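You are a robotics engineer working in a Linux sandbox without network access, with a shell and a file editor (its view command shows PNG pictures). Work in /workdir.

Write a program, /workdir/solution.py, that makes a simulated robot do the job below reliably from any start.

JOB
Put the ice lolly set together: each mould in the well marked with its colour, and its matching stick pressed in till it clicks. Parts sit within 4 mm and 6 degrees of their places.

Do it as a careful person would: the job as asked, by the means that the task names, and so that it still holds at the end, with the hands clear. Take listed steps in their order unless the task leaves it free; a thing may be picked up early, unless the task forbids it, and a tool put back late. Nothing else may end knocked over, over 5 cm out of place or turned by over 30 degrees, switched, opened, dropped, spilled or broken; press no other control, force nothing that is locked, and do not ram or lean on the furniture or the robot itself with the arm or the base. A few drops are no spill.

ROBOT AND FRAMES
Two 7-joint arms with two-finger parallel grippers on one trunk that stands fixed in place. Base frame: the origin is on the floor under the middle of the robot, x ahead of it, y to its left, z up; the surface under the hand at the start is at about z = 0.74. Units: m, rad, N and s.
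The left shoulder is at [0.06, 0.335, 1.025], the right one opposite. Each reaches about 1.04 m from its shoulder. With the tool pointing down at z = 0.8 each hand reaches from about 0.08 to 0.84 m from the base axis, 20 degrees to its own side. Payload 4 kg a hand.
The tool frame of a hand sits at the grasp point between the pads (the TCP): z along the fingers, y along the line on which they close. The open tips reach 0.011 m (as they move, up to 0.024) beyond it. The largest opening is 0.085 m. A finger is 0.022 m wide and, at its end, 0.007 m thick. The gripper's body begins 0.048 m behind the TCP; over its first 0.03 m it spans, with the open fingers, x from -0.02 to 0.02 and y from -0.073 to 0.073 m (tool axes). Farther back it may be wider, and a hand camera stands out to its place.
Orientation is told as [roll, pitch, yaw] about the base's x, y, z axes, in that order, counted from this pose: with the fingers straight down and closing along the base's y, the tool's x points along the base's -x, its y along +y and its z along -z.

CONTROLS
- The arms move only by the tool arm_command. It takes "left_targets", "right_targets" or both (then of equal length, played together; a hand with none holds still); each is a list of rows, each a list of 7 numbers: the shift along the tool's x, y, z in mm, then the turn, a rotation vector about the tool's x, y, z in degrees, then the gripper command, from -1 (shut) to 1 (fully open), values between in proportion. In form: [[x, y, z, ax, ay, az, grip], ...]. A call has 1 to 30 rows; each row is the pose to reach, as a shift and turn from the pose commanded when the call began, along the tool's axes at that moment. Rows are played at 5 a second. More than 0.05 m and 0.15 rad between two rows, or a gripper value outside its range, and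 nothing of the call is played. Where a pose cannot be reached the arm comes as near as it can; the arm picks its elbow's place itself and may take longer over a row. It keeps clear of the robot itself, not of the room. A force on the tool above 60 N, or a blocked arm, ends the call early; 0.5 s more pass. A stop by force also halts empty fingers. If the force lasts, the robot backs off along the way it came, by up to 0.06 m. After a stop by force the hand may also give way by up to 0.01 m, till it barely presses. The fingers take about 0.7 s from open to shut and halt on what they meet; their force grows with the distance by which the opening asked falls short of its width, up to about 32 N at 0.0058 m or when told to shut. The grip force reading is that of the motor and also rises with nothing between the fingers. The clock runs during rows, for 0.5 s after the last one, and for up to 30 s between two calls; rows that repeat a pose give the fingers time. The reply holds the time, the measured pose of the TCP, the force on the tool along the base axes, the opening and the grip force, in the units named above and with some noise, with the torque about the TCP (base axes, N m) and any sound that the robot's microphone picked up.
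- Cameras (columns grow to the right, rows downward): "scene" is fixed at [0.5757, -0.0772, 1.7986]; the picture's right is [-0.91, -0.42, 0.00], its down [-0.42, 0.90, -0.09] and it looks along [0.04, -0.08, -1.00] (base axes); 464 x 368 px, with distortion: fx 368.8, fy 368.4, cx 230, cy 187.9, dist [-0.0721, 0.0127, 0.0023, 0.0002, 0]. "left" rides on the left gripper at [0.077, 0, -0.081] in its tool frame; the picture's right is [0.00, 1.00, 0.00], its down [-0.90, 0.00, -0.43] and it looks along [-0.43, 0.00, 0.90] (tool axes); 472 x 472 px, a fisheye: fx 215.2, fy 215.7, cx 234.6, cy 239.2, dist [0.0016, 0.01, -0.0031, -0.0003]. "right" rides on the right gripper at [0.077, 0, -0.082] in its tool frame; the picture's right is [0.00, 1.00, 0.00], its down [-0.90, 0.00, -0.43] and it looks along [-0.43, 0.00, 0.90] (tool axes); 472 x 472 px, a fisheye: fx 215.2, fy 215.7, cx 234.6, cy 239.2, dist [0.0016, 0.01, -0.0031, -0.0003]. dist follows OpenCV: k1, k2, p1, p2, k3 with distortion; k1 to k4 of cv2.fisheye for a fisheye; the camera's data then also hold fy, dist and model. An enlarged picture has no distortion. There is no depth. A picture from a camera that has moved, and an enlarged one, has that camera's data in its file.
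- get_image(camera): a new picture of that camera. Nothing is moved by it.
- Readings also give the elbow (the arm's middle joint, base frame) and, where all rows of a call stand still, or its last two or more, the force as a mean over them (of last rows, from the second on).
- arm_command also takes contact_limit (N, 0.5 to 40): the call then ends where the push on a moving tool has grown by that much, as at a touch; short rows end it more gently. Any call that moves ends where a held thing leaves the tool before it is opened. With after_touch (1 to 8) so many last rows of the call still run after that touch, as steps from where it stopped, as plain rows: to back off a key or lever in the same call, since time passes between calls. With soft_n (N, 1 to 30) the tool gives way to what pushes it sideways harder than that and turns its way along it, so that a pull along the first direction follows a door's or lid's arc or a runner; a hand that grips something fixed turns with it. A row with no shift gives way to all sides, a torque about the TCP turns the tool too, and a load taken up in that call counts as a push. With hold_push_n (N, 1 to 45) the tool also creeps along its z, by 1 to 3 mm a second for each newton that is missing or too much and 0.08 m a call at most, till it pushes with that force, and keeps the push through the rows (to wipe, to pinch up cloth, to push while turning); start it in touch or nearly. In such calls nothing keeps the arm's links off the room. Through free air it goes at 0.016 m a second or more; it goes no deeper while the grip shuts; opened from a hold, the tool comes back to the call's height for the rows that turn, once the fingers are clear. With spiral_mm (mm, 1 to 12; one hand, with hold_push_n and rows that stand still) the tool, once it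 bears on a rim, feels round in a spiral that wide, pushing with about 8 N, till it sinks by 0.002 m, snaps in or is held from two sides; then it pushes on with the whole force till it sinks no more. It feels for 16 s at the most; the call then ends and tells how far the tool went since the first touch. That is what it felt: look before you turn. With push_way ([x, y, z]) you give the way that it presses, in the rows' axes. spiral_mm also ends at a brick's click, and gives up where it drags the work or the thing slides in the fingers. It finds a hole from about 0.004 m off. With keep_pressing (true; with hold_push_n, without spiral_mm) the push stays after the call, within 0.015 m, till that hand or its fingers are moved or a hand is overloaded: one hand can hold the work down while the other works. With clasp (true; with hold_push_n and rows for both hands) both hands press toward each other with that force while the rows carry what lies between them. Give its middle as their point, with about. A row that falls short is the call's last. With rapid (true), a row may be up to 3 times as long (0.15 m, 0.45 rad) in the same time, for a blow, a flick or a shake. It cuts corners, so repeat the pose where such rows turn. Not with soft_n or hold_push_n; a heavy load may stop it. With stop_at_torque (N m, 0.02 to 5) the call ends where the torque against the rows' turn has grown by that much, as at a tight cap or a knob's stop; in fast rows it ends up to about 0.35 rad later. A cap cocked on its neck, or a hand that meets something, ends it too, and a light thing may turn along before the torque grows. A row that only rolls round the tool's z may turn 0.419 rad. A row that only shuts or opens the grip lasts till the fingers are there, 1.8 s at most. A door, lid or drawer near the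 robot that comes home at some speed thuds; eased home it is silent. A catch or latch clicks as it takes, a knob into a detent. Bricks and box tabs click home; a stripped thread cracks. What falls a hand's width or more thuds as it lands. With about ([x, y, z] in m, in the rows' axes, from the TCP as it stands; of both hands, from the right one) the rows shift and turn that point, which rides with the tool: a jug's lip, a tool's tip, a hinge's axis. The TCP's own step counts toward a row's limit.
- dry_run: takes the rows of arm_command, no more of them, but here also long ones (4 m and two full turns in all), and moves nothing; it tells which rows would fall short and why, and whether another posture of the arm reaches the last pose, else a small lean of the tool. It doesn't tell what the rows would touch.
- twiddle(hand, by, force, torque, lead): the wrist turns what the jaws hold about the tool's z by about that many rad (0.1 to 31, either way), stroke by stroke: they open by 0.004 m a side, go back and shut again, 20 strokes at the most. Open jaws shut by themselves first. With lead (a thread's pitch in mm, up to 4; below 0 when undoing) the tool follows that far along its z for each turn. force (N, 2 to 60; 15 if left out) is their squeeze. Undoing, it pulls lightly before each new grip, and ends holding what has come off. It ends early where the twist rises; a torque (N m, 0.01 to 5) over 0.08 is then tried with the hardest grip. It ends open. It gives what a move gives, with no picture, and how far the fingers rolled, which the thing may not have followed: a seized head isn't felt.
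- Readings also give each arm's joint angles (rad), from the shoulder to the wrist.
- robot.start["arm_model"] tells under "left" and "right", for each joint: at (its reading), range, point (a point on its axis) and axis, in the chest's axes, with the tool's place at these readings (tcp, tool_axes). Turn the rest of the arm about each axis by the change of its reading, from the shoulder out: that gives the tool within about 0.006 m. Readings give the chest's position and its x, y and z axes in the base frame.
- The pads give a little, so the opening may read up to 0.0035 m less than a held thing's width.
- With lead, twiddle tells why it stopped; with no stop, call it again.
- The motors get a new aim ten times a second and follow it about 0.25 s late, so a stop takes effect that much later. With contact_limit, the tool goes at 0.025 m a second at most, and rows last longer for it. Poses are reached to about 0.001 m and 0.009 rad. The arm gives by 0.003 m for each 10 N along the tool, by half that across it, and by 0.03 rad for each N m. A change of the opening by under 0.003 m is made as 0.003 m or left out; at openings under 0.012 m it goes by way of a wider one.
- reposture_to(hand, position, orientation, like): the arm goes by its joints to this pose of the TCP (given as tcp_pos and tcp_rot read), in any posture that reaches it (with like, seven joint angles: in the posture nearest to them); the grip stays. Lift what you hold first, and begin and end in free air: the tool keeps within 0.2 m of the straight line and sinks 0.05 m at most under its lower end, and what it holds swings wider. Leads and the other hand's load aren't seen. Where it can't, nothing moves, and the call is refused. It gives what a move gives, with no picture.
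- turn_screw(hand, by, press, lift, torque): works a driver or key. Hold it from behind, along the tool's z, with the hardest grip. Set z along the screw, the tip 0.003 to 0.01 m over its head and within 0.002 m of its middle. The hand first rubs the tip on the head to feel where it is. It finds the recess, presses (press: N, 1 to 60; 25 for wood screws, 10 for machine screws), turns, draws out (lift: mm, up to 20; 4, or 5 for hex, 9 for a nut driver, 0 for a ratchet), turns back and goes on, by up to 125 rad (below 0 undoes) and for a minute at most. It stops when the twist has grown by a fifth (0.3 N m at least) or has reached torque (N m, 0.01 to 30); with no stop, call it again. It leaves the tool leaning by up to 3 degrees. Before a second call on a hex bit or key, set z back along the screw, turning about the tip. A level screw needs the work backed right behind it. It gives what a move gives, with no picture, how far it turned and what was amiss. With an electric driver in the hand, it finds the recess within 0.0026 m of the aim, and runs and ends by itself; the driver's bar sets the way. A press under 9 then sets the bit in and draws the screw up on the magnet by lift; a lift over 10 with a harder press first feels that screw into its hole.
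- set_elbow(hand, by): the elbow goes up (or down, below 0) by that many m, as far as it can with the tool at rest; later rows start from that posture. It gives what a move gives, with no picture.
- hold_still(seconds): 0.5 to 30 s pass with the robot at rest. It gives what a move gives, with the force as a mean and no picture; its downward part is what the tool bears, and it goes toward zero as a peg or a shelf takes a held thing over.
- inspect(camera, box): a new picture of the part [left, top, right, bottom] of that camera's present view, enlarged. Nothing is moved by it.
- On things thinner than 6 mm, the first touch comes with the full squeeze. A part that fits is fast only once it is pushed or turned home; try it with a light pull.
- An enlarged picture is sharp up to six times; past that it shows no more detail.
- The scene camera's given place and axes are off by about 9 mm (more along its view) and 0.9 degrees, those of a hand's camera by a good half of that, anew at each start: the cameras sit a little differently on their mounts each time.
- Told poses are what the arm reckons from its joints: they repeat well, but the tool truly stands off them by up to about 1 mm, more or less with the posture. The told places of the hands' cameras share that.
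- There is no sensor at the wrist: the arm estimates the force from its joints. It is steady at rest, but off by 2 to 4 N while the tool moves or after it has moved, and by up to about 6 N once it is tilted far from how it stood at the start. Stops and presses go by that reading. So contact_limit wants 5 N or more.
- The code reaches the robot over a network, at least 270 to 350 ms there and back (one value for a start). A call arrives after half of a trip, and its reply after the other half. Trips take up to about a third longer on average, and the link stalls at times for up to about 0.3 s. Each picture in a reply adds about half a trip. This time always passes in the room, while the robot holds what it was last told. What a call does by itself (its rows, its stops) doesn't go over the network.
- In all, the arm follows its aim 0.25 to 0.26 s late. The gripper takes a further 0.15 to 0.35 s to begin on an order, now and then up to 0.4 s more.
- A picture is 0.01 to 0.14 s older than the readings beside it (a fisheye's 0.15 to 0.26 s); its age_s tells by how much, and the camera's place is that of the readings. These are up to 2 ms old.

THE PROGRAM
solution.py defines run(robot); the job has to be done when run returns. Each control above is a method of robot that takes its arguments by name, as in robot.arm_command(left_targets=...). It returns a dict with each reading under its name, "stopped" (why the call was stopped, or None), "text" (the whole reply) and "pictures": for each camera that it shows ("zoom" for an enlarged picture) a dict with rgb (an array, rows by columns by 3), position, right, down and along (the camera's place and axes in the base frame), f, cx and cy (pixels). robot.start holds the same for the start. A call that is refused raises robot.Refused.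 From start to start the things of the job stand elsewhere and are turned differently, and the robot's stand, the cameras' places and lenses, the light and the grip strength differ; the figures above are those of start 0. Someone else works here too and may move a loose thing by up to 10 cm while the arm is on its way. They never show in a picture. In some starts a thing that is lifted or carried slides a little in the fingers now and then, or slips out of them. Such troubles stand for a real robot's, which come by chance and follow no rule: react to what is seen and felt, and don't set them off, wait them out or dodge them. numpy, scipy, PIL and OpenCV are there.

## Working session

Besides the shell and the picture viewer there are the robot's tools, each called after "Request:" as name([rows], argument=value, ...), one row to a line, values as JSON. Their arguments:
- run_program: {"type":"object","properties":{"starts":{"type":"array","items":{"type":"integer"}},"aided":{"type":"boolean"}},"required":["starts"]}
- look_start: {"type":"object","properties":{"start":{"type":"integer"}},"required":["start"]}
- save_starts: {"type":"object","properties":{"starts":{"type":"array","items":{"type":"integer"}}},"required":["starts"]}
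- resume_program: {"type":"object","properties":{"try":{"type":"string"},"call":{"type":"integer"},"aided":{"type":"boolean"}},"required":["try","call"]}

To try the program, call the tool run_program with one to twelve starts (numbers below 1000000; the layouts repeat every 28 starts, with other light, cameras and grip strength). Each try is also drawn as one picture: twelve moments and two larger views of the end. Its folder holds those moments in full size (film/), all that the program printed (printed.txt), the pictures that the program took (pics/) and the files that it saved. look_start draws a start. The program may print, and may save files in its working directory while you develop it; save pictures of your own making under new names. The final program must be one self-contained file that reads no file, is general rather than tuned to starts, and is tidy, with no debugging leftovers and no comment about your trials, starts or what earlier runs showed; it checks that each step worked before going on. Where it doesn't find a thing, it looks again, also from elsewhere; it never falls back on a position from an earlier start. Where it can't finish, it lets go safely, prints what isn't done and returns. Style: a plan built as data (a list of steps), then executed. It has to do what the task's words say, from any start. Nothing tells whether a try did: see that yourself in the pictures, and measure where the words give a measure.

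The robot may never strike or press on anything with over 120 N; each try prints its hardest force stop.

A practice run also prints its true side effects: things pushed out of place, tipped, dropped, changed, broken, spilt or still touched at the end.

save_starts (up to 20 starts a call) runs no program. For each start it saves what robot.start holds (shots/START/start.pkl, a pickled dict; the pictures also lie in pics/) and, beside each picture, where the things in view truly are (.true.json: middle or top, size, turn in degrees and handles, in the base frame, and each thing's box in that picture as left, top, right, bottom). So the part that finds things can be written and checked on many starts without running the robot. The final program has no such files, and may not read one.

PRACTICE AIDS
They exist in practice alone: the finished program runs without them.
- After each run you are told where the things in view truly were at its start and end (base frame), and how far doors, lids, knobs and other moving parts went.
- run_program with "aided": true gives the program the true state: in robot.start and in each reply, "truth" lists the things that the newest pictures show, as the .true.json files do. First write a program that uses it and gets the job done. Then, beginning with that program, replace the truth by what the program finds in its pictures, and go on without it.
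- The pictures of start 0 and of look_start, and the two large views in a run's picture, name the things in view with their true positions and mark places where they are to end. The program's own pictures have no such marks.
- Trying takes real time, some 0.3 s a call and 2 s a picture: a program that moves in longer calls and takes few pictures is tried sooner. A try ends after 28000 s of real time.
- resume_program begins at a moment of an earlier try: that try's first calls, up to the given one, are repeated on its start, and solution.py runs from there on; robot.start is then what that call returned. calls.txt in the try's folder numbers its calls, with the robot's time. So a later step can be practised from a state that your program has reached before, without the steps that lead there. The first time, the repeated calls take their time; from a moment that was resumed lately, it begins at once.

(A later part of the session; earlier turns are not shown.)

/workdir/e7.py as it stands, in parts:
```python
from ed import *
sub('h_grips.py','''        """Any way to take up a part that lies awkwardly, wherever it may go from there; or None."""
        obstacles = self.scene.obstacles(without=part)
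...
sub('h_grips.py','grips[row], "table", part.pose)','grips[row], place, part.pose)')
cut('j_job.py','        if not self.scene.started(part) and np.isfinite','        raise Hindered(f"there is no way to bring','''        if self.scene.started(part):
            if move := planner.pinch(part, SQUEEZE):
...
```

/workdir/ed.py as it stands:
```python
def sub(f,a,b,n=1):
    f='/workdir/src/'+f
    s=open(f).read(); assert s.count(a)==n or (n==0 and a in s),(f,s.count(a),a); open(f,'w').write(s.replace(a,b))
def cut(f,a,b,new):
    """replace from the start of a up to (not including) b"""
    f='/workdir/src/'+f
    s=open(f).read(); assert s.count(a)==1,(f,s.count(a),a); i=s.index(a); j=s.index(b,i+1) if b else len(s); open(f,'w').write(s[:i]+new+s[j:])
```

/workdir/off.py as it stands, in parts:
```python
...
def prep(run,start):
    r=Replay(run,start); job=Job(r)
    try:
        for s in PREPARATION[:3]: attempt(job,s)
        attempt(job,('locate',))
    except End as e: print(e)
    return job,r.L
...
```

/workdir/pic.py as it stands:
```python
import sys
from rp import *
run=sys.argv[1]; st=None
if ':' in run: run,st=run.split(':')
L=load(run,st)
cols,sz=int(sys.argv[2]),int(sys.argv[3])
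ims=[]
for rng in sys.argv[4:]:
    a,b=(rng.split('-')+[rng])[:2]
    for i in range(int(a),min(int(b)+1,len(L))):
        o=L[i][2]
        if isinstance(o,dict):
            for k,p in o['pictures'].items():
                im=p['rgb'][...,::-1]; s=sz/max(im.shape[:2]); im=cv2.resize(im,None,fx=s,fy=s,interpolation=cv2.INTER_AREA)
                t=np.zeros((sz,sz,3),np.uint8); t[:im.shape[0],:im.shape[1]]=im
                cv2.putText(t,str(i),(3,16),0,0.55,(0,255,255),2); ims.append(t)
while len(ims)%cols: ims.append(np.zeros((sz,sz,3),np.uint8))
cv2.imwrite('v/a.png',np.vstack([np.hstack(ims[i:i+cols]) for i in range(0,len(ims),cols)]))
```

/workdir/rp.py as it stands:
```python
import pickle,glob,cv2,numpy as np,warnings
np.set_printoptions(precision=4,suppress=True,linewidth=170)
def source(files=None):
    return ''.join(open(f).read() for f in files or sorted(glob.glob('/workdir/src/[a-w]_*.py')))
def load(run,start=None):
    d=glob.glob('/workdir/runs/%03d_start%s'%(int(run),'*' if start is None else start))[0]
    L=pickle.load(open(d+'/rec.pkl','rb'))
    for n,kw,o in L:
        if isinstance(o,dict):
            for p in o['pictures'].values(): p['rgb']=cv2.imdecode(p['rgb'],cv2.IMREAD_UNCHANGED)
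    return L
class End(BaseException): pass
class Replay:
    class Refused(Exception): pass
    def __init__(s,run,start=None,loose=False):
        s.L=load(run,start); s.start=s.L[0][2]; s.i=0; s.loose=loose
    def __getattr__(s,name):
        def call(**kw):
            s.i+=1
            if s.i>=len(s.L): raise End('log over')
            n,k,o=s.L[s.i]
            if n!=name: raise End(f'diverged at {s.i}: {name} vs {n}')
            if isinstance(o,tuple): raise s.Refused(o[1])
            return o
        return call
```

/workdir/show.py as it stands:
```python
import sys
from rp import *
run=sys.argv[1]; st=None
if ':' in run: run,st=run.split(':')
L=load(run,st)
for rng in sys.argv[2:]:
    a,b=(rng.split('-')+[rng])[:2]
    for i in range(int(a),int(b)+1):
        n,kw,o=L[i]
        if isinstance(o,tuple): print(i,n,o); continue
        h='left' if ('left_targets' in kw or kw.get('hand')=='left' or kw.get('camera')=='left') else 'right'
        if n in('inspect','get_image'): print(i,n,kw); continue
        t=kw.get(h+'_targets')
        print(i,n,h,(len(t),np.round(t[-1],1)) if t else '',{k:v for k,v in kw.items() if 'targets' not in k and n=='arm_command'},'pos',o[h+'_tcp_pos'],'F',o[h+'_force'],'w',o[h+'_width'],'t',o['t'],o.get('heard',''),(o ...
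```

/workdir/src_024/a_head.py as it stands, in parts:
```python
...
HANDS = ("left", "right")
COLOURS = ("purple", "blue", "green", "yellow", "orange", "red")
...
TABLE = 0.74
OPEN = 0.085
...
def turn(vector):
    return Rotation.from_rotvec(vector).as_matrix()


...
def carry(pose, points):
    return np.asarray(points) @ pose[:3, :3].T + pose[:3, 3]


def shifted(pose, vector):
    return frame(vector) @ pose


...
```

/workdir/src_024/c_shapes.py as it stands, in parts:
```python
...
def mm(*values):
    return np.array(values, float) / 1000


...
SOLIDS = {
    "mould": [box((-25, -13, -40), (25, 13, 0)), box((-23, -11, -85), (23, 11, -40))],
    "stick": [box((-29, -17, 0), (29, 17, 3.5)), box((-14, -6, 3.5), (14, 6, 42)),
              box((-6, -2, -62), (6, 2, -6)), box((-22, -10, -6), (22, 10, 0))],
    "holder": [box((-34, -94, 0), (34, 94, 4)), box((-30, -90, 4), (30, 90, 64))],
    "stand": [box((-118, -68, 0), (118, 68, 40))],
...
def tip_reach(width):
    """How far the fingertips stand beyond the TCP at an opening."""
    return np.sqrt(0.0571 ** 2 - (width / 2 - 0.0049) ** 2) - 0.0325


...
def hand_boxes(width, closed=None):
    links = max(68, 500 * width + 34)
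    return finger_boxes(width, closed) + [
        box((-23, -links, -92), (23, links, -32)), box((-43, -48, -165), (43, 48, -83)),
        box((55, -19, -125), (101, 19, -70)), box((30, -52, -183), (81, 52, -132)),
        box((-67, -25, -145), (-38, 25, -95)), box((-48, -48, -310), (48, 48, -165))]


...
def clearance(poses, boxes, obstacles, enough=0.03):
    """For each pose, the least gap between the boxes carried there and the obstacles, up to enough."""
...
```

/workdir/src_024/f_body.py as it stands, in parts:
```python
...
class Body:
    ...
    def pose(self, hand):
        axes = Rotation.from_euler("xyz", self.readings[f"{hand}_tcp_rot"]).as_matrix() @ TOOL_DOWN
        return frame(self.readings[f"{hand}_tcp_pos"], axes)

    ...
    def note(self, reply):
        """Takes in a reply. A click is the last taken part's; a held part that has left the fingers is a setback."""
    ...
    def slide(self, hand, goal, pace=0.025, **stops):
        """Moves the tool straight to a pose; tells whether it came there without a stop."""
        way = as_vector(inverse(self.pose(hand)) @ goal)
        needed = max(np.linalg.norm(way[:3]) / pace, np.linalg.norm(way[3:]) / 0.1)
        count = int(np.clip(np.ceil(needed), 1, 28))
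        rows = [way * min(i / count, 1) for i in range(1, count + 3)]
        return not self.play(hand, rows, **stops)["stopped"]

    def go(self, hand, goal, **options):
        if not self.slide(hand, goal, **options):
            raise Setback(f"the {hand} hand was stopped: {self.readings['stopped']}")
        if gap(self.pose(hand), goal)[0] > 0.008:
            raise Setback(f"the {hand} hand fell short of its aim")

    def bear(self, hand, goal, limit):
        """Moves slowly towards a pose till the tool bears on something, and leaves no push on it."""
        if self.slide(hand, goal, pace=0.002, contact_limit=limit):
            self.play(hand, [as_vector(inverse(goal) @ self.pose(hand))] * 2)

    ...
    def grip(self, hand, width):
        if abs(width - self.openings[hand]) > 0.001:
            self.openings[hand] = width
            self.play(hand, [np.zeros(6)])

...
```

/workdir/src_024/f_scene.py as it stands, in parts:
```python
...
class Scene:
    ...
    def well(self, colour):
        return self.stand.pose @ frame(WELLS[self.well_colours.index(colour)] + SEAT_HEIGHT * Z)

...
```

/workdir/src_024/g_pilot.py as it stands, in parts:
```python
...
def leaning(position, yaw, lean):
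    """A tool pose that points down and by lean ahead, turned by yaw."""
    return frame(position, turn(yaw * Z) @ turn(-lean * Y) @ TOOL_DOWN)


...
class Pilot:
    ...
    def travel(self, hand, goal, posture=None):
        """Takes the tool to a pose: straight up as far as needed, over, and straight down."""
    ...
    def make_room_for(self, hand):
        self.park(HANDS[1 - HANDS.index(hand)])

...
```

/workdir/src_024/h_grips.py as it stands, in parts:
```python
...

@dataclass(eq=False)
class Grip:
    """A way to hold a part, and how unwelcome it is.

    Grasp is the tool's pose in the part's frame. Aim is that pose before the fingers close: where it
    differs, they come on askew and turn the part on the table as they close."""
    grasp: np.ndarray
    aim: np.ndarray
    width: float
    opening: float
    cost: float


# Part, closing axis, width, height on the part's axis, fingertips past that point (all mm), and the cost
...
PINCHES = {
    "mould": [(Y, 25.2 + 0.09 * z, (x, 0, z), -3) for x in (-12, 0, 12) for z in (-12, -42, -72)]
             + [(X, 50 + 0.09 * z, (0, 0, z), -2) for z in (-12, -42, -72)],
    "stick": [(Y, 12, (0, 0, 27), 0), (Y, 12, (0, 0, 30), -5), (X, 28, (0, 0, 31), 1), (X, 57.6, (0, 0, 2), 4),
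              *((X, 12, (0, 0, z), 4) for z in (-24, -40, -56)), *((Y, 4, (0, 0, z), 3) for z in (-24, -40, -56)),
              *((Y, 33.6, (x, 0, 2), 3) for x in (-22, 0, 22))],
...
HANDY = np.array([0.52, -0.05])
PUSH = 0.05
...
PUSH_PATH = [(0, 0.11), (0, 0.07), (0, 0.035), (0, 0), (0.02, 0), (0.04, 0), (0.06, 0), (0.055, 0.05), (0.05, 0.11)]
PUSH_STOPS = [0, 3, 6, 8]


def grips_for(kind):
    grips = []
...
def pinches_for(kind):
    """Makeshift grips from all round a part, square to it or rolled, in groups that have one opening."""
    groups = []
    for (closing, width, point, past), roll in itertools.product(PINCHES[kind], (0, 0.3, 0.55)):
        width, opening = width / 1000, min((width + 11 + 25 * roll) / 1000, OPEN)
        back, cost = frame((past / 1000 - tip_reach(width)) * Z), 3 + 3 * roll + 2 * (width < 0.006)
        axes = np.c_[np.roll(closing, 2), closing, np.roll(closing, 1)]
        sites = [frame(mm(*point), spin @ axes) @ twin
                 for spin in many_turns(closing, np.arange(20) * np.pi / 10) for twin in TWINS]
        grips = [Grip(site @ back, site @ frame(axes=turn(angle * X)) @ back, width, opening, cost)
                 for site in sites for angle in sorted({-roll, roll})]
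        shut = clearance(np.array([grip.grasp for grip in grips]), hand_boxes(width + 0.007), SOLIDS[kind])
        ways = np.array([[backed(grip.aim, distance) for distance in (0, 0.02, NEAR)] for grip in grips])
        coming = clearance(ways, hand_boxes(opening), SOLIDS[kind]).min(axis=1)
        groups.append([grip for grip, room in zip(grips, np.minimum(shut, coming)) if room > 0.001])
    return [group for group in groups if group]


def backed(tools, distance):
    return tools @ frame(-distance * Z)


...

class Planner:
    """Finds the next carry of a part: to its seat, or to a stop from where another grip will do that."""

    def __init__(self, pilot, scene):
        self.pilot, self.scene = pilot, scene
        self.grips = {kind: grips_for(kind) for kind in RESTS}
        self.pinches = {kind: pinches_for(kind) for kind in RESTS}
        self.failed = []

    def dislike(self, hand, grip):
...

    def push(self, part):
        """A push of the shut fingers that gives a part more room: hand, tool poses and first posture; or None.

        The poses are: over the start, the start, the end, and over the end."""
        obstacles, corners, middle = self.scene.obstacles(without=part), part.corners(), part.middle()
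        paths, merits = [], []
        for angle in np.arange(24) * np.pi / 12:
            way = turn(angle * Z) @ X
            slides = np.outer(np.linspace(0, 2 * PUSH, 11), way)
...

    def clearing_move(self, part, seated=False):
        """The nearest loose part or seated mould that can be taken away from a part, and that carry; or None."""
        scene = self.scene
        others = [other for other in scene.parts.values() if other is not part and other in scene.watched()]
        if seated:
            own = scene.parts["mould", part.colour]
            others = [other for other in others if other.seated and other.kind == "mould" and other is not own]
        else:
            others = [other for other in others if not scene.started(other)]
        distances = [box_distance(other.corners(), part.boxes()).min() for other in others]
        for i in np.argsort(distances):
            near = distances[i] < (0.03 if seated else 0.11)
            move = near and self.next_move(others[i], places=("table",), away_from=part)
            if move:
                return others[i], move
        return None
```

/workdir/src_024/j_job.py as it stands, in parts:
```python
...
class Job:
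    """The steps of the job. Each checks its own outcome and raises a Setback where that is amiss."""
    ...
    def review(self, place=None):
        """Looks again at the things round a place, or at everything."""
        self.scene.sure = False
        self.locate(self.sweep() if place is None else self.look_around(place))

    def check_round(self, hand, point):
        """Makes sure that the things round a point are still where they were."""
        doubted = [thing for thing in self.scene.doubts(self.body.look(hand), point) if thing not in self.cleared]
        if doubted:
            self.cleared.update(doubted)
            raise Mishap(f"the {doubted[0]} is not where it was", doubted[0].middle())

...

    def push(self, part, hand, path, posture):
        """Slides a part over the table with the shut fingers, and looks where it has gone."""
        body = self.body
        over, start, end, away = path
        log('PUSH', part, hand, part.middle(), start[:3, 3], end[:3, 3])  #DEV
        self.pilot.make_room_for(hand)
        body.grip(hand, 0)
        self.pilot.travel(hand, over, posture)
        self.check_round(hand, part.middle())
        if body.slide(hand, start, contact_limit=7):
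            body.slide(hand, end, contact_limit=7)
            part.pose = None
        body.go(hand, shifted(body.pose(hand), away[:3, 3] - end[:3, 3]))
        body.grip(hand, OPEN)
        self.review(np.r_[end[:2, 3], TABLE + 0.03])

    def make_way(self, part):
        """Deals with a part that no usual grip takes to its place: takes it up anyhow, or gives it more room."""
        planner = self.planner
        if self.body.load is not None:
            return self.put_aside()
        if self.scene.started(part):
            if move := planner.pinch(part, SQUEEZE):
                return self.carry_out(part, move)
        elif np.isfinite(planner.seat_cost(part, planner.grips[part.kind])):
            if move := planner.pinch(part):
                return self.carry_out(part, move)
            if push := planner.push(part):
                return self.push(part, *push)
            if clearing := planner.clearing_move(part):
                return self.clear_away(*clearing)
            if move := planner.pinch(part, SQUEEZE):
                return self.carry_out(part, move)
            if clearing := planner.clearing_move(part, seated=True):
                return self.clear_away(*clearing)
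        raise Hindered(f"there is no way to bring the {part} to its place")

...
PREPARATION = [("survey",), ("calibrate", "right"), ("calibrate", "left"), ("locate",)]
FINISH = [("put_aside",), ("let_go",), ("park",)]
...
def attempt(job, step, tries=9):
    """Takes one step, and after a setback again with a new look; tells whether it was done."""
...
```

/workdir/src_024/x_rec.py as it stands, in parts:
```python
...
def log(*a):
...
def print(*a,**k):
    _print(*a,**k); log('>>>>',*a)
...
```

```bash
cd /workdir && python3 show.py 25:305637 278-284 | cut -c1-200;  python3 show.py 25:305637 302-307 | cut -c1-200; python3 show.py 25:305637 326-335 | cut -c1-230; python3 pic.py 25:305637 4 330 286-345; python3 - <<'EOF'
from off import *
L=load(25,305637)
for i in (24,331):
    for t in L[i][2]['truth']:
        if t['name']=='leaflet': print(t)
job,L=prep(25,305637); print(job.scene.leaflet.pose)
EOF
```

```text
278 arm_command right (1, array([ 0.,  0.,  0.,  0.,  0.,  0., -1.])) {} pos [0.7721, 0.041, 0.8255] F [-0.4, -0.2, -1.4] w 0.0497 t 623.5  
279 arm_command right (4, array([-29.5,   0.2, -40.4,   0. ,   0. ,   0. ,  -1. ])) {'contact_limit': 15} pos [0.7716, 0.0408, 0.8751] F [0.6, -0.3, -2.3] w 0.0497 t 626.8  
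280 inspect {'camera': 'right', 'box': [150, 168, 317, 335]}
281 arm_command right (6, array([-47.6,   0.7, -65.2,  -0.1,  -0.1,  -0. ,  -1. ])) {} pos [0.7712, 0.0413, 0.9556] F [-0.6, -0.1, -0.8] w 0.0497 t 629.3  
282 arm_command right (25, array([ 88.9, -51. , -55.2,  20.1,  27.8, 112.1,  -1. ])) {} pos [0.7253, 0.0198, 0.9526] F [0.3, 0.1, -0.6] w 0.0385 t 632.0 thud stopped in row 11 (right hand): the held t
283 hold_still right  {} pos [0.7253, 0.0197, 0.9525] F [0.1, 0.2, -0.4] w 0.0 t 633.8  
284 arm_command right (24, array([ 20.3, -29.1,  -6.9,  15.3,  -2.1, 107.9,  -1. ])) {} pos [0.6903, 0.0161, 0.9451] F [0.4, -0.9, -1.8] w 0.0 t 639.5  
302 arm_command left (6, array([-45.9,   0. ,  66.1,  -0.1,  -0.3,  -0. ,  -1. ])) {} pos [0.8118, 0.0569, 0.8806] F [-0.4, -1.5, -1.4] w 0.0 t 691.6  
303 get_image {'camera': 'left'}
304 arm_command left (7, array([-61.9,   0.9,  90.8,   0. ,   0.2,   0.2,  -1. ])) {'contact_limit': 7} pos [0.811, 0.0555, 0.7709] F [-2.0, -1.4, -0.1] w 0.0 t 697.8  
305 arm_command left (5, array([  0.9, -59.9,   0.6,   0. ,   0.2,   0.2,  -1. ])) {'contact_limit': 7} pos [0.7973, 0.1133, 0.7712] F [-0.9, -0.3, -1.3] w 0.0 t 701.4  
306 arm_command left (7, array([ 61.9,   9.7, -91. ,   0. ,   0. ,   0. ,  -1. ])) {} pos [0.7995, 0.1033, 0.8809] F [-1.6, -1.0, 0.6] w 0.0 t 703.6  
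307 arm_command left (1, array([0., 0., 0., 0., 0., 0., 1.])) {} pos [0.7995, 0.1033, 0.8812] F [-1.6, -1.0, 0.5] w 0.0848 t 705.4  
326 inspect {'camera': 'left', 'box': [178, 131, 302, 255]}
327 arm_command left (5, array([-0.3,  8.9, 58.7,  1. ,  1.2,  0. ,  0.6])) {} pos [0.7822, 0.1981, 0.8166] F [-1.7, -1.2, 0.4] w 0.0681 t 751.3  
328 inspect {'camera': 'left', 'box': [157, 135, 311, 289]}
329 arm_command left (3, array([-0.1,  1.4,  8.6,  0.3,  0.2, -0.4,  0.6])) {} pos [0.7832, 0.1985, 0.8083] F [-0.7, -0.2, -0.9] w 0.0681 t 753.2  
330 arm_command left (4, array([ 0. , -0.2, 35.3,  0.1, -0.1,  0.2,  0.6])) {'contact_limit': 7} pos [0.7939, 0.1991, 0.7743] F [0.4, -1.0, 0.1] w 0.0681 t 755.8  
331 arm_command left (1, array([ 0.,  0.,  0.,  0.,  0.,  0., -1.])) {} pos [0.7977, 0.1992, 0.7876] F [-0.1, -0.5, 2.7] w 0.0 t 758.1  stopped in row 1 (left hand): the held thing left the tool; the commanded pose is now the meas
332 arm_command left (1, array([0. , 0. , 0. , 0. , 0. , 0. , 0.6])) {} pos [0.7967, 0.199, 0.7852] F [0.1, 0.5, -0.8] w 0.0668 t 760.0  
333 arm_command left (6, array([  0. ,   0. , -45. ,   0. ,   0. ,   0. ,   0.6])) {} pos [0.7829, 0.198, 0.8286] F [-0.9, -0.1, -2.6] w 0.0668 t 761.9  
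334 arm_command left (5, array([ -0.2,  -9. , -57.9,  -0.1,  -0.1,  -0. ,   0.6])) {} pos [0.7732, 0.1968, 0.8862] F [-0.7, 1.8, -1.7] w 0.0668 t 763.8  
335 arm_command left (6, array([ -1.7, -25.9, -75.6,  -0. ,  -0. ,  -0.1,   0.6])) {} pos [0.7738, 0.1966, 0.9662] F [-0.8, -0.8, -0.7] w 0.0668 t 765.8  
{'name': 'leaflet', 'centre': [0.946, -0.013, 0.873], 'size': [0.42, 0.193, 0.265], 'yaw': -88.0, 'tilt': 0, 'foot_top_z': [0.74, 1.005]}
{'name': 'leaflet', 'centre': [0.953, -0.015, 0.873], 'size': [0.42, 0.193, 0.265], 'yaw': -90.0, 'tilt': 0, 'foot_top_z': [0.74, 1.005]}
[[ 0.0402  0.9992  0.      0.8551]
 [-0.9992  0.0402  0.     -0.0084]
 [ 0.      0.      1.      0.74  ]
 [ 0.      0.      0.      1.    ]]
```

View /workdir/v/a.png

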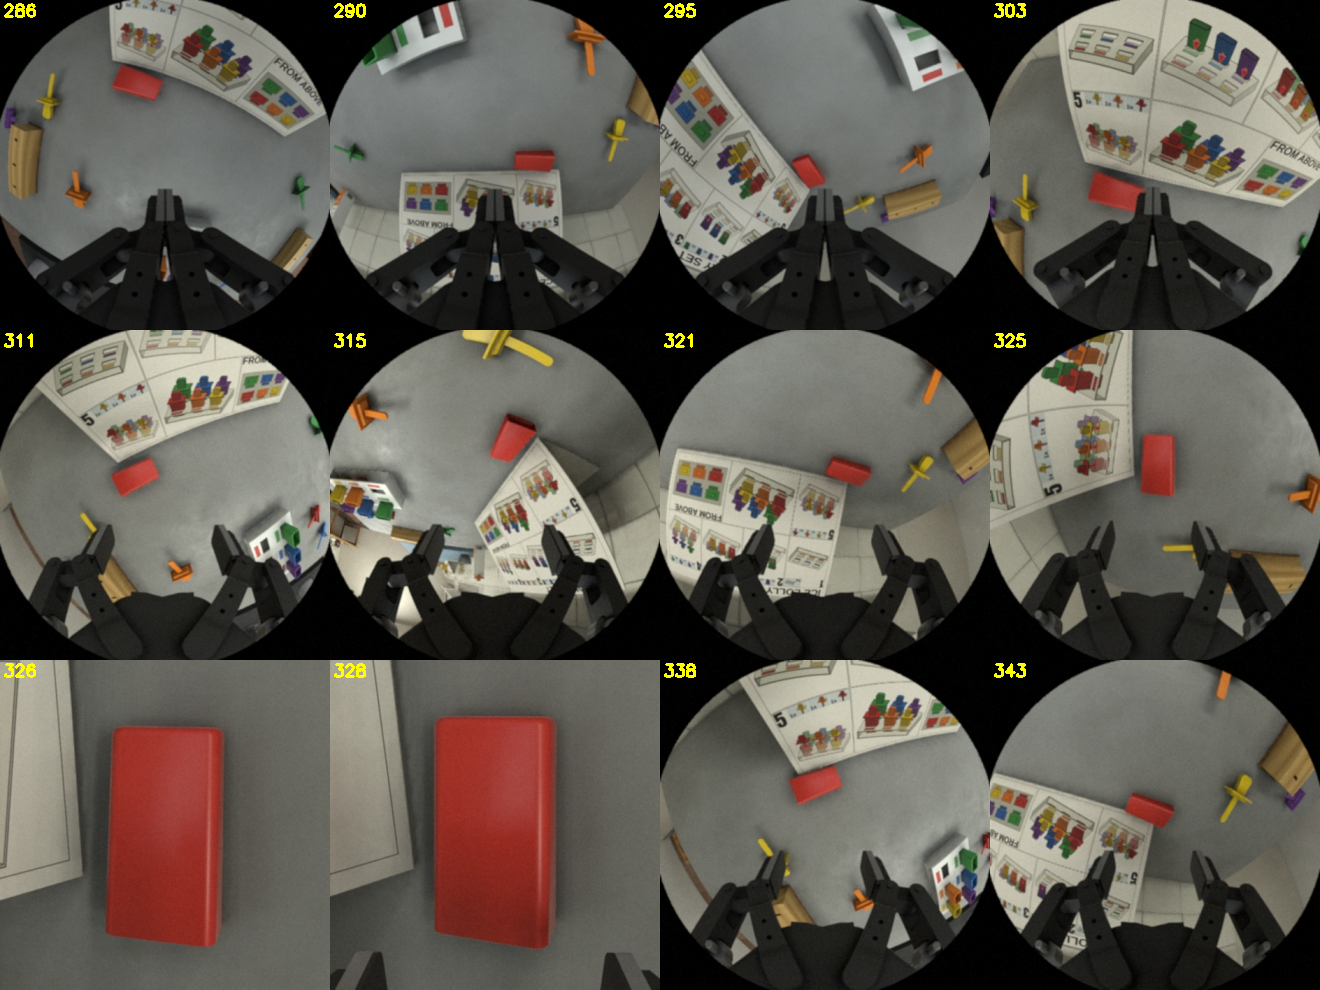

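```bash
cd /workdir && for f in runs/02[0-5]_*/log.txt; do grep -A6 -E "MOVE .* False .* inf |PUSH" $f | grep -E "MOVE .* False .* inf |PUSH|grip |>>>>" | sed "s|^|${f:5:16} |" | cut -c1-150; done | head -70; cat st.py | head -40; cat sp_test.py | head -40; cat mc2.py
```

```text
021_start339683/ [191] PUSH purple mould right [ 0.74394774 -0.21260794  0.74984097] [ 0.79403919 -0.19918598  0.77060005] [ 0.73608364 -0.21471512  0
021_start339683/ [224] grip 0.0488 0.0480 [0.0005 0.0083] None
021_start435980/ [235] PUSH blue mould right [ 0.56106021 -0.13112621  0.7630647 ] [ 0.49023958 -0.12138845  0.77072941] [ 0.55023958 -0.12138845  0.7
021_start435980/ [264] grip 0.0495 0.0495 [0.0002 0.0074] None
021_start929645/ [714] PUSH purple stick left [0.68667685 0.28923411 0.76528948] [0.73270633 0.31580924 0.76838937] [0.68074481 0.28580924 0.76838937]
021_start929645/ [798] PUSH purple stick left [0.63270108 0.27386216 0.76910337] [0.58202043 0.27318493 0.77074735] [0.63997598 0.25765579 0.77074735]
021_start929645/ [824] PUSH purple stick left [0.67278863 0.28037698 0.76830972] [0.71832308 0.30666631 0.76838937] [0.66636156 0.27666631 0.76838937]
021_start929645/ [842] PUSH purple stick left [0.64313633 0.26321337 0.76815677] [0.70462613 0.28715132 0.77060005] [0.64667058 0.27162218 0.77060005]
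021_start929645/ [861] >>>> seat stick purple: there is no way to bring the purple stick to its place
021_start929645/ [879] grip 0.0281 0.0280 [0.0005 0.0041] None
021_start943164/ [151] PUSH purple mould right [ 0.52495056 -0.42648438  0.75850484] [ 0.56942424 -0.47095807  0.76913226] [ 0.52699784 -0.42853166  0
021_start943164/ [179] grip 0.0489 0.0480 [0.0005 0.0042] None
022_start144886/ [340] MOVE purple stick False right 34/144 table [ 0.742 -0.117] inf 817.4000
022_start144886/ [354] grip 0.0340 0.0336 [0.0005 0.007 ] None
022_start147116/ [466] MOVE blue stick False left 4/-72 table [ 0.711 -0.165] inf 1029.2000
022_start147116/ [483] grip 0.0041 0.0040 [0.0012 0.0033] None
022_start387294/ [797] MOVE green mould False right 24/-36 seat [ 0.658 -0.022] inf 1884.8000
022_start387294/ [807] grip 0.0258 0.0241 [0.0006 0.0018] None
022_start404882/ [257] MOVE green mould False right 44/108 table [0.728 0.128] inf 618.5000
022_start404882/ [271] grip 0.0440 0.0435 [0.0005 0.0066] None
022_start540375/ [1372] MOVE purple mould False right 44/-90 table [ 0.591 -0.15 ] inf 3483.9000
022_start540375/ [1383] grip 0.0444 0.0435 [0.0008 0.0028] None
022_start540375/ [1456] MOVE purple mould False left 49/-54skew table [ 0.74  -0.137] inf 3686.9000
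022_start540375/ [1467] >>>> seat mould purple: the purple stick is not where it was
022_start95121/l [350] MOVE purple stick False left 12/90 table [ 0.536 -0.121] inf 784.2000
022_start95121/l [367] grip 0.0120 0.0120 [0.0007 0.0073] None
022_start95121/l [732] MOVE yellow mould False right 24/72 seat [ 0.579 -0.185] inf 1667.4000
022_start95121/l [744] grip 0.0260 0.0241 [0.0001 0.0031] None
023_start540375/ [306] MOVE purple stick False right 28/36 seat [ 0.8   -0.318] inf 685.4000
023_start540375/ [317] grip 0.0279 0.0280 [0.0008 0.0054] None
023_start540375/ [321] >>>> seat stick purple: a move was refused: row 1 steps farther than a row can; nothing moved
023_start540375/ [431] MOVE purple stick False left 12/126skew table [ 0.724 -0.242] inf 950.1000
023_start540375/ [444] grip 0.0128 0.0120 [0.0063 0.0176] None
025_start305637/ [295] PUSH red mould left [0.80880273 0.12064553 0.74998654] [0.81194973 0.05569265 0.77072941] [0.79642058 0.1136482  0.77072941]
025_start305637/ [321] MOVE red mould False left 49/-90skew table [0.801 0.212] inf 739.5000
025_start305637/ [331] grip 0.0000 0.0489 [0.0135 0.0223] stopped in row 1 (left hand): the held thing left the tool; the commanded pose is now the me
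025_start305637/ [334] >>>> seat mould red: the fingers did not close on the red mould
"""state of a recorded run at a call, by replay with the run's own code"""
from rp import *
import glob,io,contextlib
class Stop(BaseException): pass
def state(run,start,call,hook=None):
    d=glob.glob('/workdir/runs/%03d_start%s'%(int(run),start))[0]
    G={}; exec(open(d+'/solution.py').read().split('import pickle, time, traceback')[0],G)
    r=Replay(run,start); jobs=[]
    init=G['Job'].__init__
    def i2(s,robot): init(s,robot); jobs.append(s)
    G['Job'].__init__=i2
    r.L=r.L[:call]
    if hook: hook(G,r)
    try:
        with contextlib.redirect_stdout(io.StringIO()): G['run'](r)
    except End as e:
        if 'over' not in str(e): print(e)
    return G,jobs[0]
def run(robot):
    b=B(robot); h='right'; b.grip[h]=-1
    def tr(o):
        for t in o.get('truth',[]):
            if t['name'] in('green lolly stick','green lolly mould','lolly stand'): print('   ',t['name'],t['centre'],t.get('yaw'),t.get('tilt'))
    o=b.pic(h); tr(o)
    T=b.pose(h); down=T[:3,:3].T@-Z
    o=b.rel(h,[[0,0,0,0,0,0,-1]]*3,hold_push_n=16,spiral_mm=5,push_way=down.tolist())
    print(o['text'][:1500]); print({k:v for k,v in o.items() if k not in('text','truth','pictures') and not k.startswith('left')})
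    o=b.pic(h); tr(o)
    o=b.rel(h,[[0,0,0,0,0,0,-0.5]]*1); b.brief(h,o)
    o=b.rel(h,[[0,0,-15*i,0,0,0,-0.5] for i in range(1,5)]); b.brief(h,o)
    o=b.pic(h); tr(o)
"""planner coverage on simulated landings: mc2.py [all|fail|seeds..]"""
from phys import *
D={d[0]:d for d in pickle.load(open('v/drops.pkl','rb'))}
def resettle(sc,p,P):
    p.pose=drop(p.kind,shifted(P,.001*Z)[None],np.zeros((1,3)),np.zeros((1,3)),[solids(sc,p)],T=.7)[0][0]
def solve(sc,pl,p):
    o=''
    for i in range(8):
        m=pl.next_move(p)
        if m is None:
            m=pl.pinch(p); tag=' PINCH'
            if m is None:
                u=pl.push(p)
                if u:
                    d=(u[1][2]-u[1][1])[:3,3]; resettle(sc,p,shifted(p.pose,d*(1-0.015/np.linalg.norm(d)))); o+=' PUSH%s'%u[0][0]; continue
                c=pl.clearing_move(p)
                if c is None: m=pl.pinch(p,SQUEEZE); tag=' SQUEEZE'
                if m is None:
                    c=c or pl.clearing_move(p,True)
                    if c is None: return False,o+' NONE'
                    o+=' (%s%s)'%(c[0],'!'*c[0].seated); c[0].pose=c[1].pose; c[0].seated=False; resettle(sc,p,p.pose); continue
            o+=tag+m.hand[0]+gname(m.grip); load=Load(m.hand,p,m.grip); p.pose=None
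            m=pl.next_move(p,load) or pl.way_out(load)
            if m is None: return False,o+' STUCK'
        o+=' '+m.hand[0].upper()+gname(m.grip)+{'seat':'','rim':'^','table':'_'}[m.place]; p.pose=m.pose
        if m.place=='seat': return True,o
        if m.place=='table' and not any(abs(abs(r[2,:3])-abs(p.pose[2,:3])).max()<.02 for r in RESTS[p.kind]): resettle(sc,p,m.pose); o+='~'
    return False,o+' LOOP'
def setup(seed):
    _,share,P,mv=D[seed]; rng,s,k,sc,p=base(seed); p.pose=P
    return s,k,sc,Planner(Pilot(Body(R(s)),sc),sc),p
def usable(seed):
    _,share,P,mv=D[seed]; rng,s,k,sc,p=base(seed); p.pose=P; low=p.corners()[:,2].min()-TABLE
    near=min(box_distance(p.corners(),t.boxes()).min() for t in sc.known(without=p))
    if low<-.05 or mv>.03 or (low>.01 and P[2,2]>.95): return None
    return 'up' if low>.01 else 'near' if near<.05 else 'side' if abs(P[2,0])>.5 else 'free'
def one(seed):
    s,k,sc,pl,p=setup(seed); t0=time.process_time()
    near=min((box_distance(p.corners(),t.boxes()).min(),t.kind) for t in sc.known(without=p))
    d='%d L%d k%d %s %s xyz %s up %s near %.0f %s:'%(seed,s,k,p.kind,usable(seed),p.middle().round(2),p.pose[2,:3].round(1),near[0]*1000,near[1])
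    ok,o=solve(sc,pl,p)
    return seed,ok,p.kind,usable(seed),d+o+' %.0fs'%(time.process_time()-t0)
if __name__=='__main__':
    import collections
    a=sys.argv[1]
    old=pickle.load(open('v/mc2.pkl','rb')) if os.path.exists('v/mc2.pkl') else {}
    if a=='all': seeds=[s for s in D if usable(s) in('up','near','side') or usable(s)=='free' and s%8==0]
    elif a=='fail': seeds=[s for s,r in old.items() if not r[1]]
    else: seeds=list(map(int,sys.argv[1:]))
    Rs=Pool(2).map(one,seeds,1); old.update({r[0]:r for r in Rs}); pickle.dump(old,open('v/mc2.pkl','wb'))
    H=collections.Counter((r[2],r[3],r[1]) for r in old.values())
    for k in sorted({k[:2] for k in H}): print(k,H[(*k,True)],'ok',H[(*k,False)],'failed')
    for r in Rs:
        if not r[1] or a!='all': print(r[4])
```

```bash
cd /workdir && tail -25 runs/019_start56003/solution.py | cut -c1-200; python3 show.py 25:305637 338-375 | grep -v reposture | cut -c1-170 | tail -14; grep -n "\[37[0-9]\]\|\[36[0-9]\]\|\[35[0-9]\]\|\[34[0-9]\]" runs/025_start305637/log.txt | cut -c1-160
```

```text
def run(robot):
    s=robot.start
    print({k:v for k,v in s.items() if k not in ('pictures','arm_model')})
    for c in ('right','scene','left'): robot.get_image(camera=c)
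    o=robot.hold_still(seconds=1); print(o['text'])
    for t in o.get('truth',[]): print(t)
362 arm_command left (4, array([ 13.5,   0.2, -48.1,   0. ,   0. ,   0. ,  -1. ])) {'contact_limit': 15} pos [0.6945, 0.3086, 0.8191] F [-1.0, -0.3, -1.0] w 0.0281 t 831.
363 inspect {'camera': 'left', 'box': [125, 113, 340, 328]}
364 arm_command left (6, array([ 22. ,  -0.3, -77.6,  -0. ,   0.1,   0. ,  -1. ])) {} pos [0.6944, 0.3092, 0.9001] F [-0.1, -0.8, -0.4] w 0.0281 t 833.8  
365 arm_command left (14, array([-84.6, 263.4, -22.2,  16.5,  -0. , -56.6,  -1. ])) {} pos [0.6054, 0.0459, 0.8989] F [-0.8, -0.3, -1.2] w 0.0281 t 837.4  
366 arm_command left (6, array([-21.5,   0.9,  76.8,   0.1,  -0. ,  -0.4,  -1. ])) {} pos [0.6065, 0.0463, 0.819] F [-0.7, -0.8, -0.8] w 0.0281 t 839.4  
367 get_image {'camera': 'left'}
368 inspect {'camera': 'left', 'box': [124, 113, 340, 328]}
369 arm_command left (6, array([-12.3,   0.1,  40.4,  -0. ,   1.4,   1. ,  -1. ])) {'contact_limit': 7} pos [0.6063, 0.0455, 0.7772] F [1.3, 0.6, -1.5] w 0.0281 t 843.4  
370 arm_command left (8, array([-3.2, -0.2, 10.9,  0.1,  0.3,  0. , -1. ])) {'contact_limit': 6} pos [0.6064, 0.0453, 0.769] F [-0.2, 0.2, -0.3] w 0.0281 t 845.7  stopped
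371 arm_command left (1, array([ 0. ,  0. ,  0. ,  0. ,  0. ,  0. , -0.1])) {} pos [0.6065, 0.0452, 0.7691] F [0.0, 0.2, -0.3] w 0.0387 t 847.1  
372 arm_command left (6, array([  0. ,  -0. , -45. ,   0. ,   0. ,   0. ,  -0.1])) {} pos [0.6002, 0.0333, 0.8123] F [-0.2, -0.1, 0.8] w 0.0387 t 849.1  
373 arm_command left (5, array([  8.7,  -0.9, -58.3,   0. ,   0. ,   0. ,  -0.1])) {} pos [0.5938, 0.0256, 0.8705] F [-0.4, 0.9, -1.5] w 0.0387 t 850.9  
374 inspect {'camera': 'left', 'box': [164, 129, 302, 266]}
375 arm_command left (6, array([ 25. ,  -0.7, -76.1,  -0. ,   0. ,   0. ,  -0.1])) {} pos [0.5938, 0.0259, 0.9505] F [-1.0, -0.1, -0.4] w 0.0387 t 854.8  
85:[350] stand seen 0.79 agree 0.95 bare 0.04 d [0.3 0.1 0.8] r [ 0.  -0.   0.3] 3
86:[350] MOVE yellow stick False left 28/-90 table [0.62 0.07] 51.2558 804.2000
87:[356] measure yellow stick seen 0.30 agree 0.99 bare 0.00 d [ 0.1 -0.1  0.3] r [ 0.8 -0.   0.3]
88:[358] measure yellow stick seen 0.30 agree 0.98 bare 0.00 d [-0.1 -0.1  0.2] r [0.3 0.1 0.1]
89:[361] grip 0.0281 0.0280 [0.0007 0.0063] None
90:[363] in hand yellow stick seen 0.29 agree 0.87 bare 0.00 d [0.2 0.7 0.5] r [-0.1 -0.1  1.2]
91:[363] MOVE yellow stick True left 28/-90 table [0.62 0.07] 51.2558 831.2000
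92:[363] travel 1 9 [0.81978534 0.89978692 0.89911161 0.81911199]
93:[368] in hand yellow stick seen 0.30 agree 0.87 bare 0.00 d [-0.4  0.2 -0.4] r [-1.4  0.5  1. ]
94:[370] lower 0.2 [-0.2, 0.2, -0.3] True False
95:[374] measure yellow stick seen 0.31 agree 0.99 bare 0.00 d [ 0.2 -0.3 -0.3] r [ 0.2 -0.   0.3]
96:[374] >>>> seat mould red: there is no way to bring the red mould to its place
97:[374] >>>> seat mould red: there is no way to bring the red mould to its place
98:[374] MOVE yellow stick False right 28/-66 seat [ 0.39  -0.081] 1.3554 850.9000
```

```bash
cd /workdir && python3 - <<'EOF'
from ed import *
sub('h_grips.py','''PUSH_STOPS = [0, 3, 6, 8]
''','''PUSH_STOPS = [0, 3, 6, 8]
# Where a fingertip can drag a lying part: a point on its axis, and its half sizes there.
DRAG_SPOTS = {"mould": (mm(0, 0, -44), mm(23, 11, 0)), "stick": (mm(0, 0, 27), mm(14, 6, 0))}
''')
sub('h_grips.py','''    """Makeshift grips from all round a part, square to it or rolled, in groups that have one opening."""
    groups = []
    for (closing, width, point, past), roll in itertools.product(PINCHES[kind], (0, 0.3, 0.55)):
''','''    """Makeshift grips from all round a part, in groups that have one opening.

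    They are square to it, or rolled if they close on its broad faces; from its edges these would slide off."""
    groups = []
    for (closing, width, point, past), roll in itertools.product(PINCHES[kind], (0, 0.3, 0.55)):
        if roll and closing is X:
            continue
''')
sub('h_grips.py','''class Planner:
''','''@dataclass
class Shove:
    """A slide of a part over the table by the shut fingers, from behind it or with their tips on top of it.

    The tool's poses are: over the start, the start, the end, and over the end; the posture is for the first."""
    hand: str
    on_top: bool
    poses: np.ndarray
    posture: np.ndarray


class Planner:
''')
cut('h_grips.py','    def push(self, part):','    def clearing_move','''    def shove(self, part):
        """The slide that gives a part most room and brings it best within reach, or None."""
        obstacles, corners, middle = self.scene.obstacles(without=part), part.corners(), part.middle()
        spot, halves = DRAG_SPOTS[part.kind]
        top = carry(part.pose, spot) + (np.abs(part.pose[2, :3]) @ halves + 0.004) * Z
        paths, merits, on_top = [], [], []
        for angle in np.arange(24) * np.pi / 12:
            way = turn(angle * Z) @ X
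            slides = np.outer(np.linspace(0, 2 * PUSH, 11), way)
            room = clearance(np.array([shifted(part.pose, slide + 0.002 * Z) for slide in slides]),
                             SOLIDS[part.kind], obstacles[1:], 0.045)
            remote = np.linalg.norm(np.maximum(np.abs((middle + slides)[:, :2] - HANDY) - (0.13, 0.4), 0), axis=1)
            gain = np.mean(room - 0.5 * remote) - (room[0] - 0.5 * remote[0])
            if gain < 0.0005 or room[:6].min() < min(room[0], 0.002) - 0.001:
                continue
            behind = middle + (np.min((corners - middle) @ way) - 0.017) * way
            behind[2] = max(corners[:, 2].min(), TABLE)
            tips = (behind, top) if abs(part.pose[2, 2]) < 0.6 else (behind,)
            for tip, quarter, lean in itertools.product(tips, range(8), (0, 0.3, 0.6, -0.3, -0.6)):
                start = leaning(tip + (0.004 + 0.011 * abs(lean)) * Z, angle + quarter * np.pi / 4, lean)
                paths.append([shifted(backed(start, tip_reach(0)), along * way + up * Z) for along, up in PUSH_PATH])
                merits.append(40 * gain - abs(lean) - 0.2 * (quarter % 2) - 0.3 * (tip is top))
                on_top.append(tip is top)
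        if not paths:
            return None
        paths, merits, boxes = np.array(paths), np.array(merits), hand_boxes(0)
        free = np.flatnonzero((clearance(paths, boxes, obstacles[1:], 0.004).min(axis=1) > 0.002)
                              & (clearance(paths[:, :4], boxes, part.boxes(), 0.004).min(axis=1) > 0.002))
        best, found = np.inf, None
        for hand in HANDS if len(free) else ():
            costs, postures = self.pilot.postures(hand, paths[free][:, PUSH_STOPS])
            i = np.argmin(costs - merits[free])
            if costs[i] - merits[free[i]] < best:
                best = costs[i] - merits[free[i]]
                found = Shove(hand, on_top[free[i]], paths[free[i], PUSH_STOPS], postures[i, 0])
        return found

''')
cut('j_job.py','    def push(self, part, hand, path, posture):','    def make_way','''    def shove(self, part, shove):
        """Slides a part over the table with the shut fingers, and looks where it has gone."""
        body, hand = self.body, shove.hand
        over, start, end, away = shove.poses
        log('PUSH', part, hand, shove.on_top, part.middle().round(3), start[:3, 3].round(3), end[:3, 3].round(3), start[:3, :3].round(2).tolist())  #DEV
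        self.pilot.make_room_for(hand)
        body.grip(hand, 0)
        self.pilot.travel(hand, over, shove.posture)
        self.check_round(hand, part.middle())
        if body.slide(hand, start, contact_limit=7):
            part.pose, stops = None, {"contact_limit": 7}
            if shove.on_top:
                body.bear(hand, shifted(start, -0.02 * Z), 6)
                stops = {"hold_push_n": 6, "push_way": (-start[2, :3]).tolist()}
            body.slide(hand, shifted(body.pose(hand), end[:3, 3] - start[:3, 3]), pace=0.005, **stops)
        body.go(hand, shifted(body.pose(hand), away[:3, 3] - end[:3, 3]))
        body.grip(hand, OPEN)
        self.review(np.r_[end[:2, 3], TABLE + 0.03])

''')
sub('j_job.py','''            if push := planner.push(part):
                return self.push(part, *push)
''','''            if shove := planner.shove(part):
                return self.shove(part, shove)
''')
EOF
cat > res.py <<'EOF'

# dev: resume harness - the preparation is replayed from a record, the rest is live
import pickle as _pk
RES_DIR='/workdir/runs/025_start305637'
class _Replay:
    class Refused(Exception): pass
    def __init__(s):
        s.L=_pk.load(open(RES_DIR+'/rec.pkl','rb'))[:400]; s.i=0
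        for n,kw,o in s.L:
            if isinstance(o,dict):
                for p in o['pictures'].values(): p['rgb']=cv2.imdecode(p['rgb'],cv2.IMREAD_UNCHANGED)
        s.start=s.L[0][2]
    def __getattr__(s,name):
        def call(**kw):
            s.i+=1; n,_,o=s.L[s.i]; assert n==name,(s.i,n,name)
            if isinstance(o,tuple): raise s.Refused(o[1])
            return o
        return call
def resumed(robot):
    job=Job(_Replay())
    for step in PREPARATION: attempt(job,step)
    b=job.body; b.robot=robot; b.readings.update(robot.start); b.note(robot.hold_still(seconds=0.5))
    for h in HANDS: b.openings[h]=min(b.width(h),OPEN)
    job.pilot.parked={h for h in HANDS if abs(b.pose(h)[1,3])>.6 and b.pose(h)[2,3]>1.07}
    sc=job.scene
    for c in COLOURS[:5]: p=sc.parts['mould',c]; p.pose,p.seated=sc.well(c),True
    sc.parts['mould','red'].pose=None
    return job
def run(robot):
    job=resumed(robot); job.review(np.array([.82,.14,.77]))
    attempt(job,('seat','mould','red'))
    for step in FINISH: attempt(job,step)
EOF
./build.sh dev res.py
```

```text
2277 solution.py
```

Request:
resume_program(try="025_start305637", call=345, aided=true)

```text
start 305637: the program ran to its end; ended at 1063 s after 117 calls; force stops 0; side effects: none; picture: runs/026_start305637/film.png
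truly, at the start (base frame, m): lolly stand middle [0.469, -0.095, 0.76], turned -169.0 degrees; red lolly mould middle [0.784, 0.039, 0.782], turned 89.0 degrees; orange lolly mould middle [0.604, -0.256, 0.782], turned -16.0 degrees; yellow lolly mould middle [0.7, -0.279, 0.782], turned 70.0 degrees; green lolly mould middle [0.653, 0.048, 0.782], turned 81.0 degrees; blue lolly mould middle [0.659, -0.12, 0.782], turned 41.0 degrees; purple lolly mould middle [0.448, 0.057, 0.782], turned -8.0 degrees; red lolly stick middle [0.503, -0.277, 0.76], turned 9.0 degrees; orange lolly stick middle [0.558, 0.171, 0.76], turned -82.0 degrees; yellow lolly stick middle [0.733, 0.309, 0.76], turned -90.0 degrees; green lolly stick middle [0.757, -0.379, 0.76], turned 133.0 degrees; blue lolly stick middle [0.384, -0.346, 0.76], turned 40.0 degrees; purple lolly stick middle [0.647, 0.454, 0.76], turned -171.0 degrees; stick holder middle [0.56, 0.35, 0.772], turned -90.0 degrees; stick holder middle [0.56, -0.53, 0.772], turned -90.0 degrees
truly, at the end (base frame, m): lolly stand middle [0.469, -0.095, 0.76], turned -169.0 degrees; red lolly mould middle [0.538, -0.053, 0.786], turned 11.0 degrees; orange lolly mould middle [0.464, -0.065, 0.786], turned 10.0 degrees; yellow lolly mould middle [0.39, -0.079, 0.786], turned 10.0 degrees; green lolly mould middle [0.55, -0.117, 0.786], turned 11.0 degrees; blue lolly mould middle [0.477, -0.131, 0.786], turned 11.0 degrees; purple lolly mould middle [0.402, -0.144, 0.786], turned 11.0 degrees; red lolly stick middle [0.503, -0.277, 0.76], turned 9.0 degrees; orange lolly stick middle [0.558, 0.171, 0.76], turned -82.0 degrees; yellow lolly stick middle [0.733, 0.309, 0.76], turned -90.0 degrees; green lolly stick middle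 [0.757, -0.379, 0.76], turned 133.0 degrees; blue lolly stick middle [0.384, -0.346, 0.76], turned 40.0 degrees; purple lolly stick middle [0.647, 0.454, 0.76], turned -171.0 degrees; stick holder middle [0.56, -0.53, 0.772], turned -90.0 degrees
seat mould red: the red mould slipped out of the fingers
calls 118 cpu 13
```

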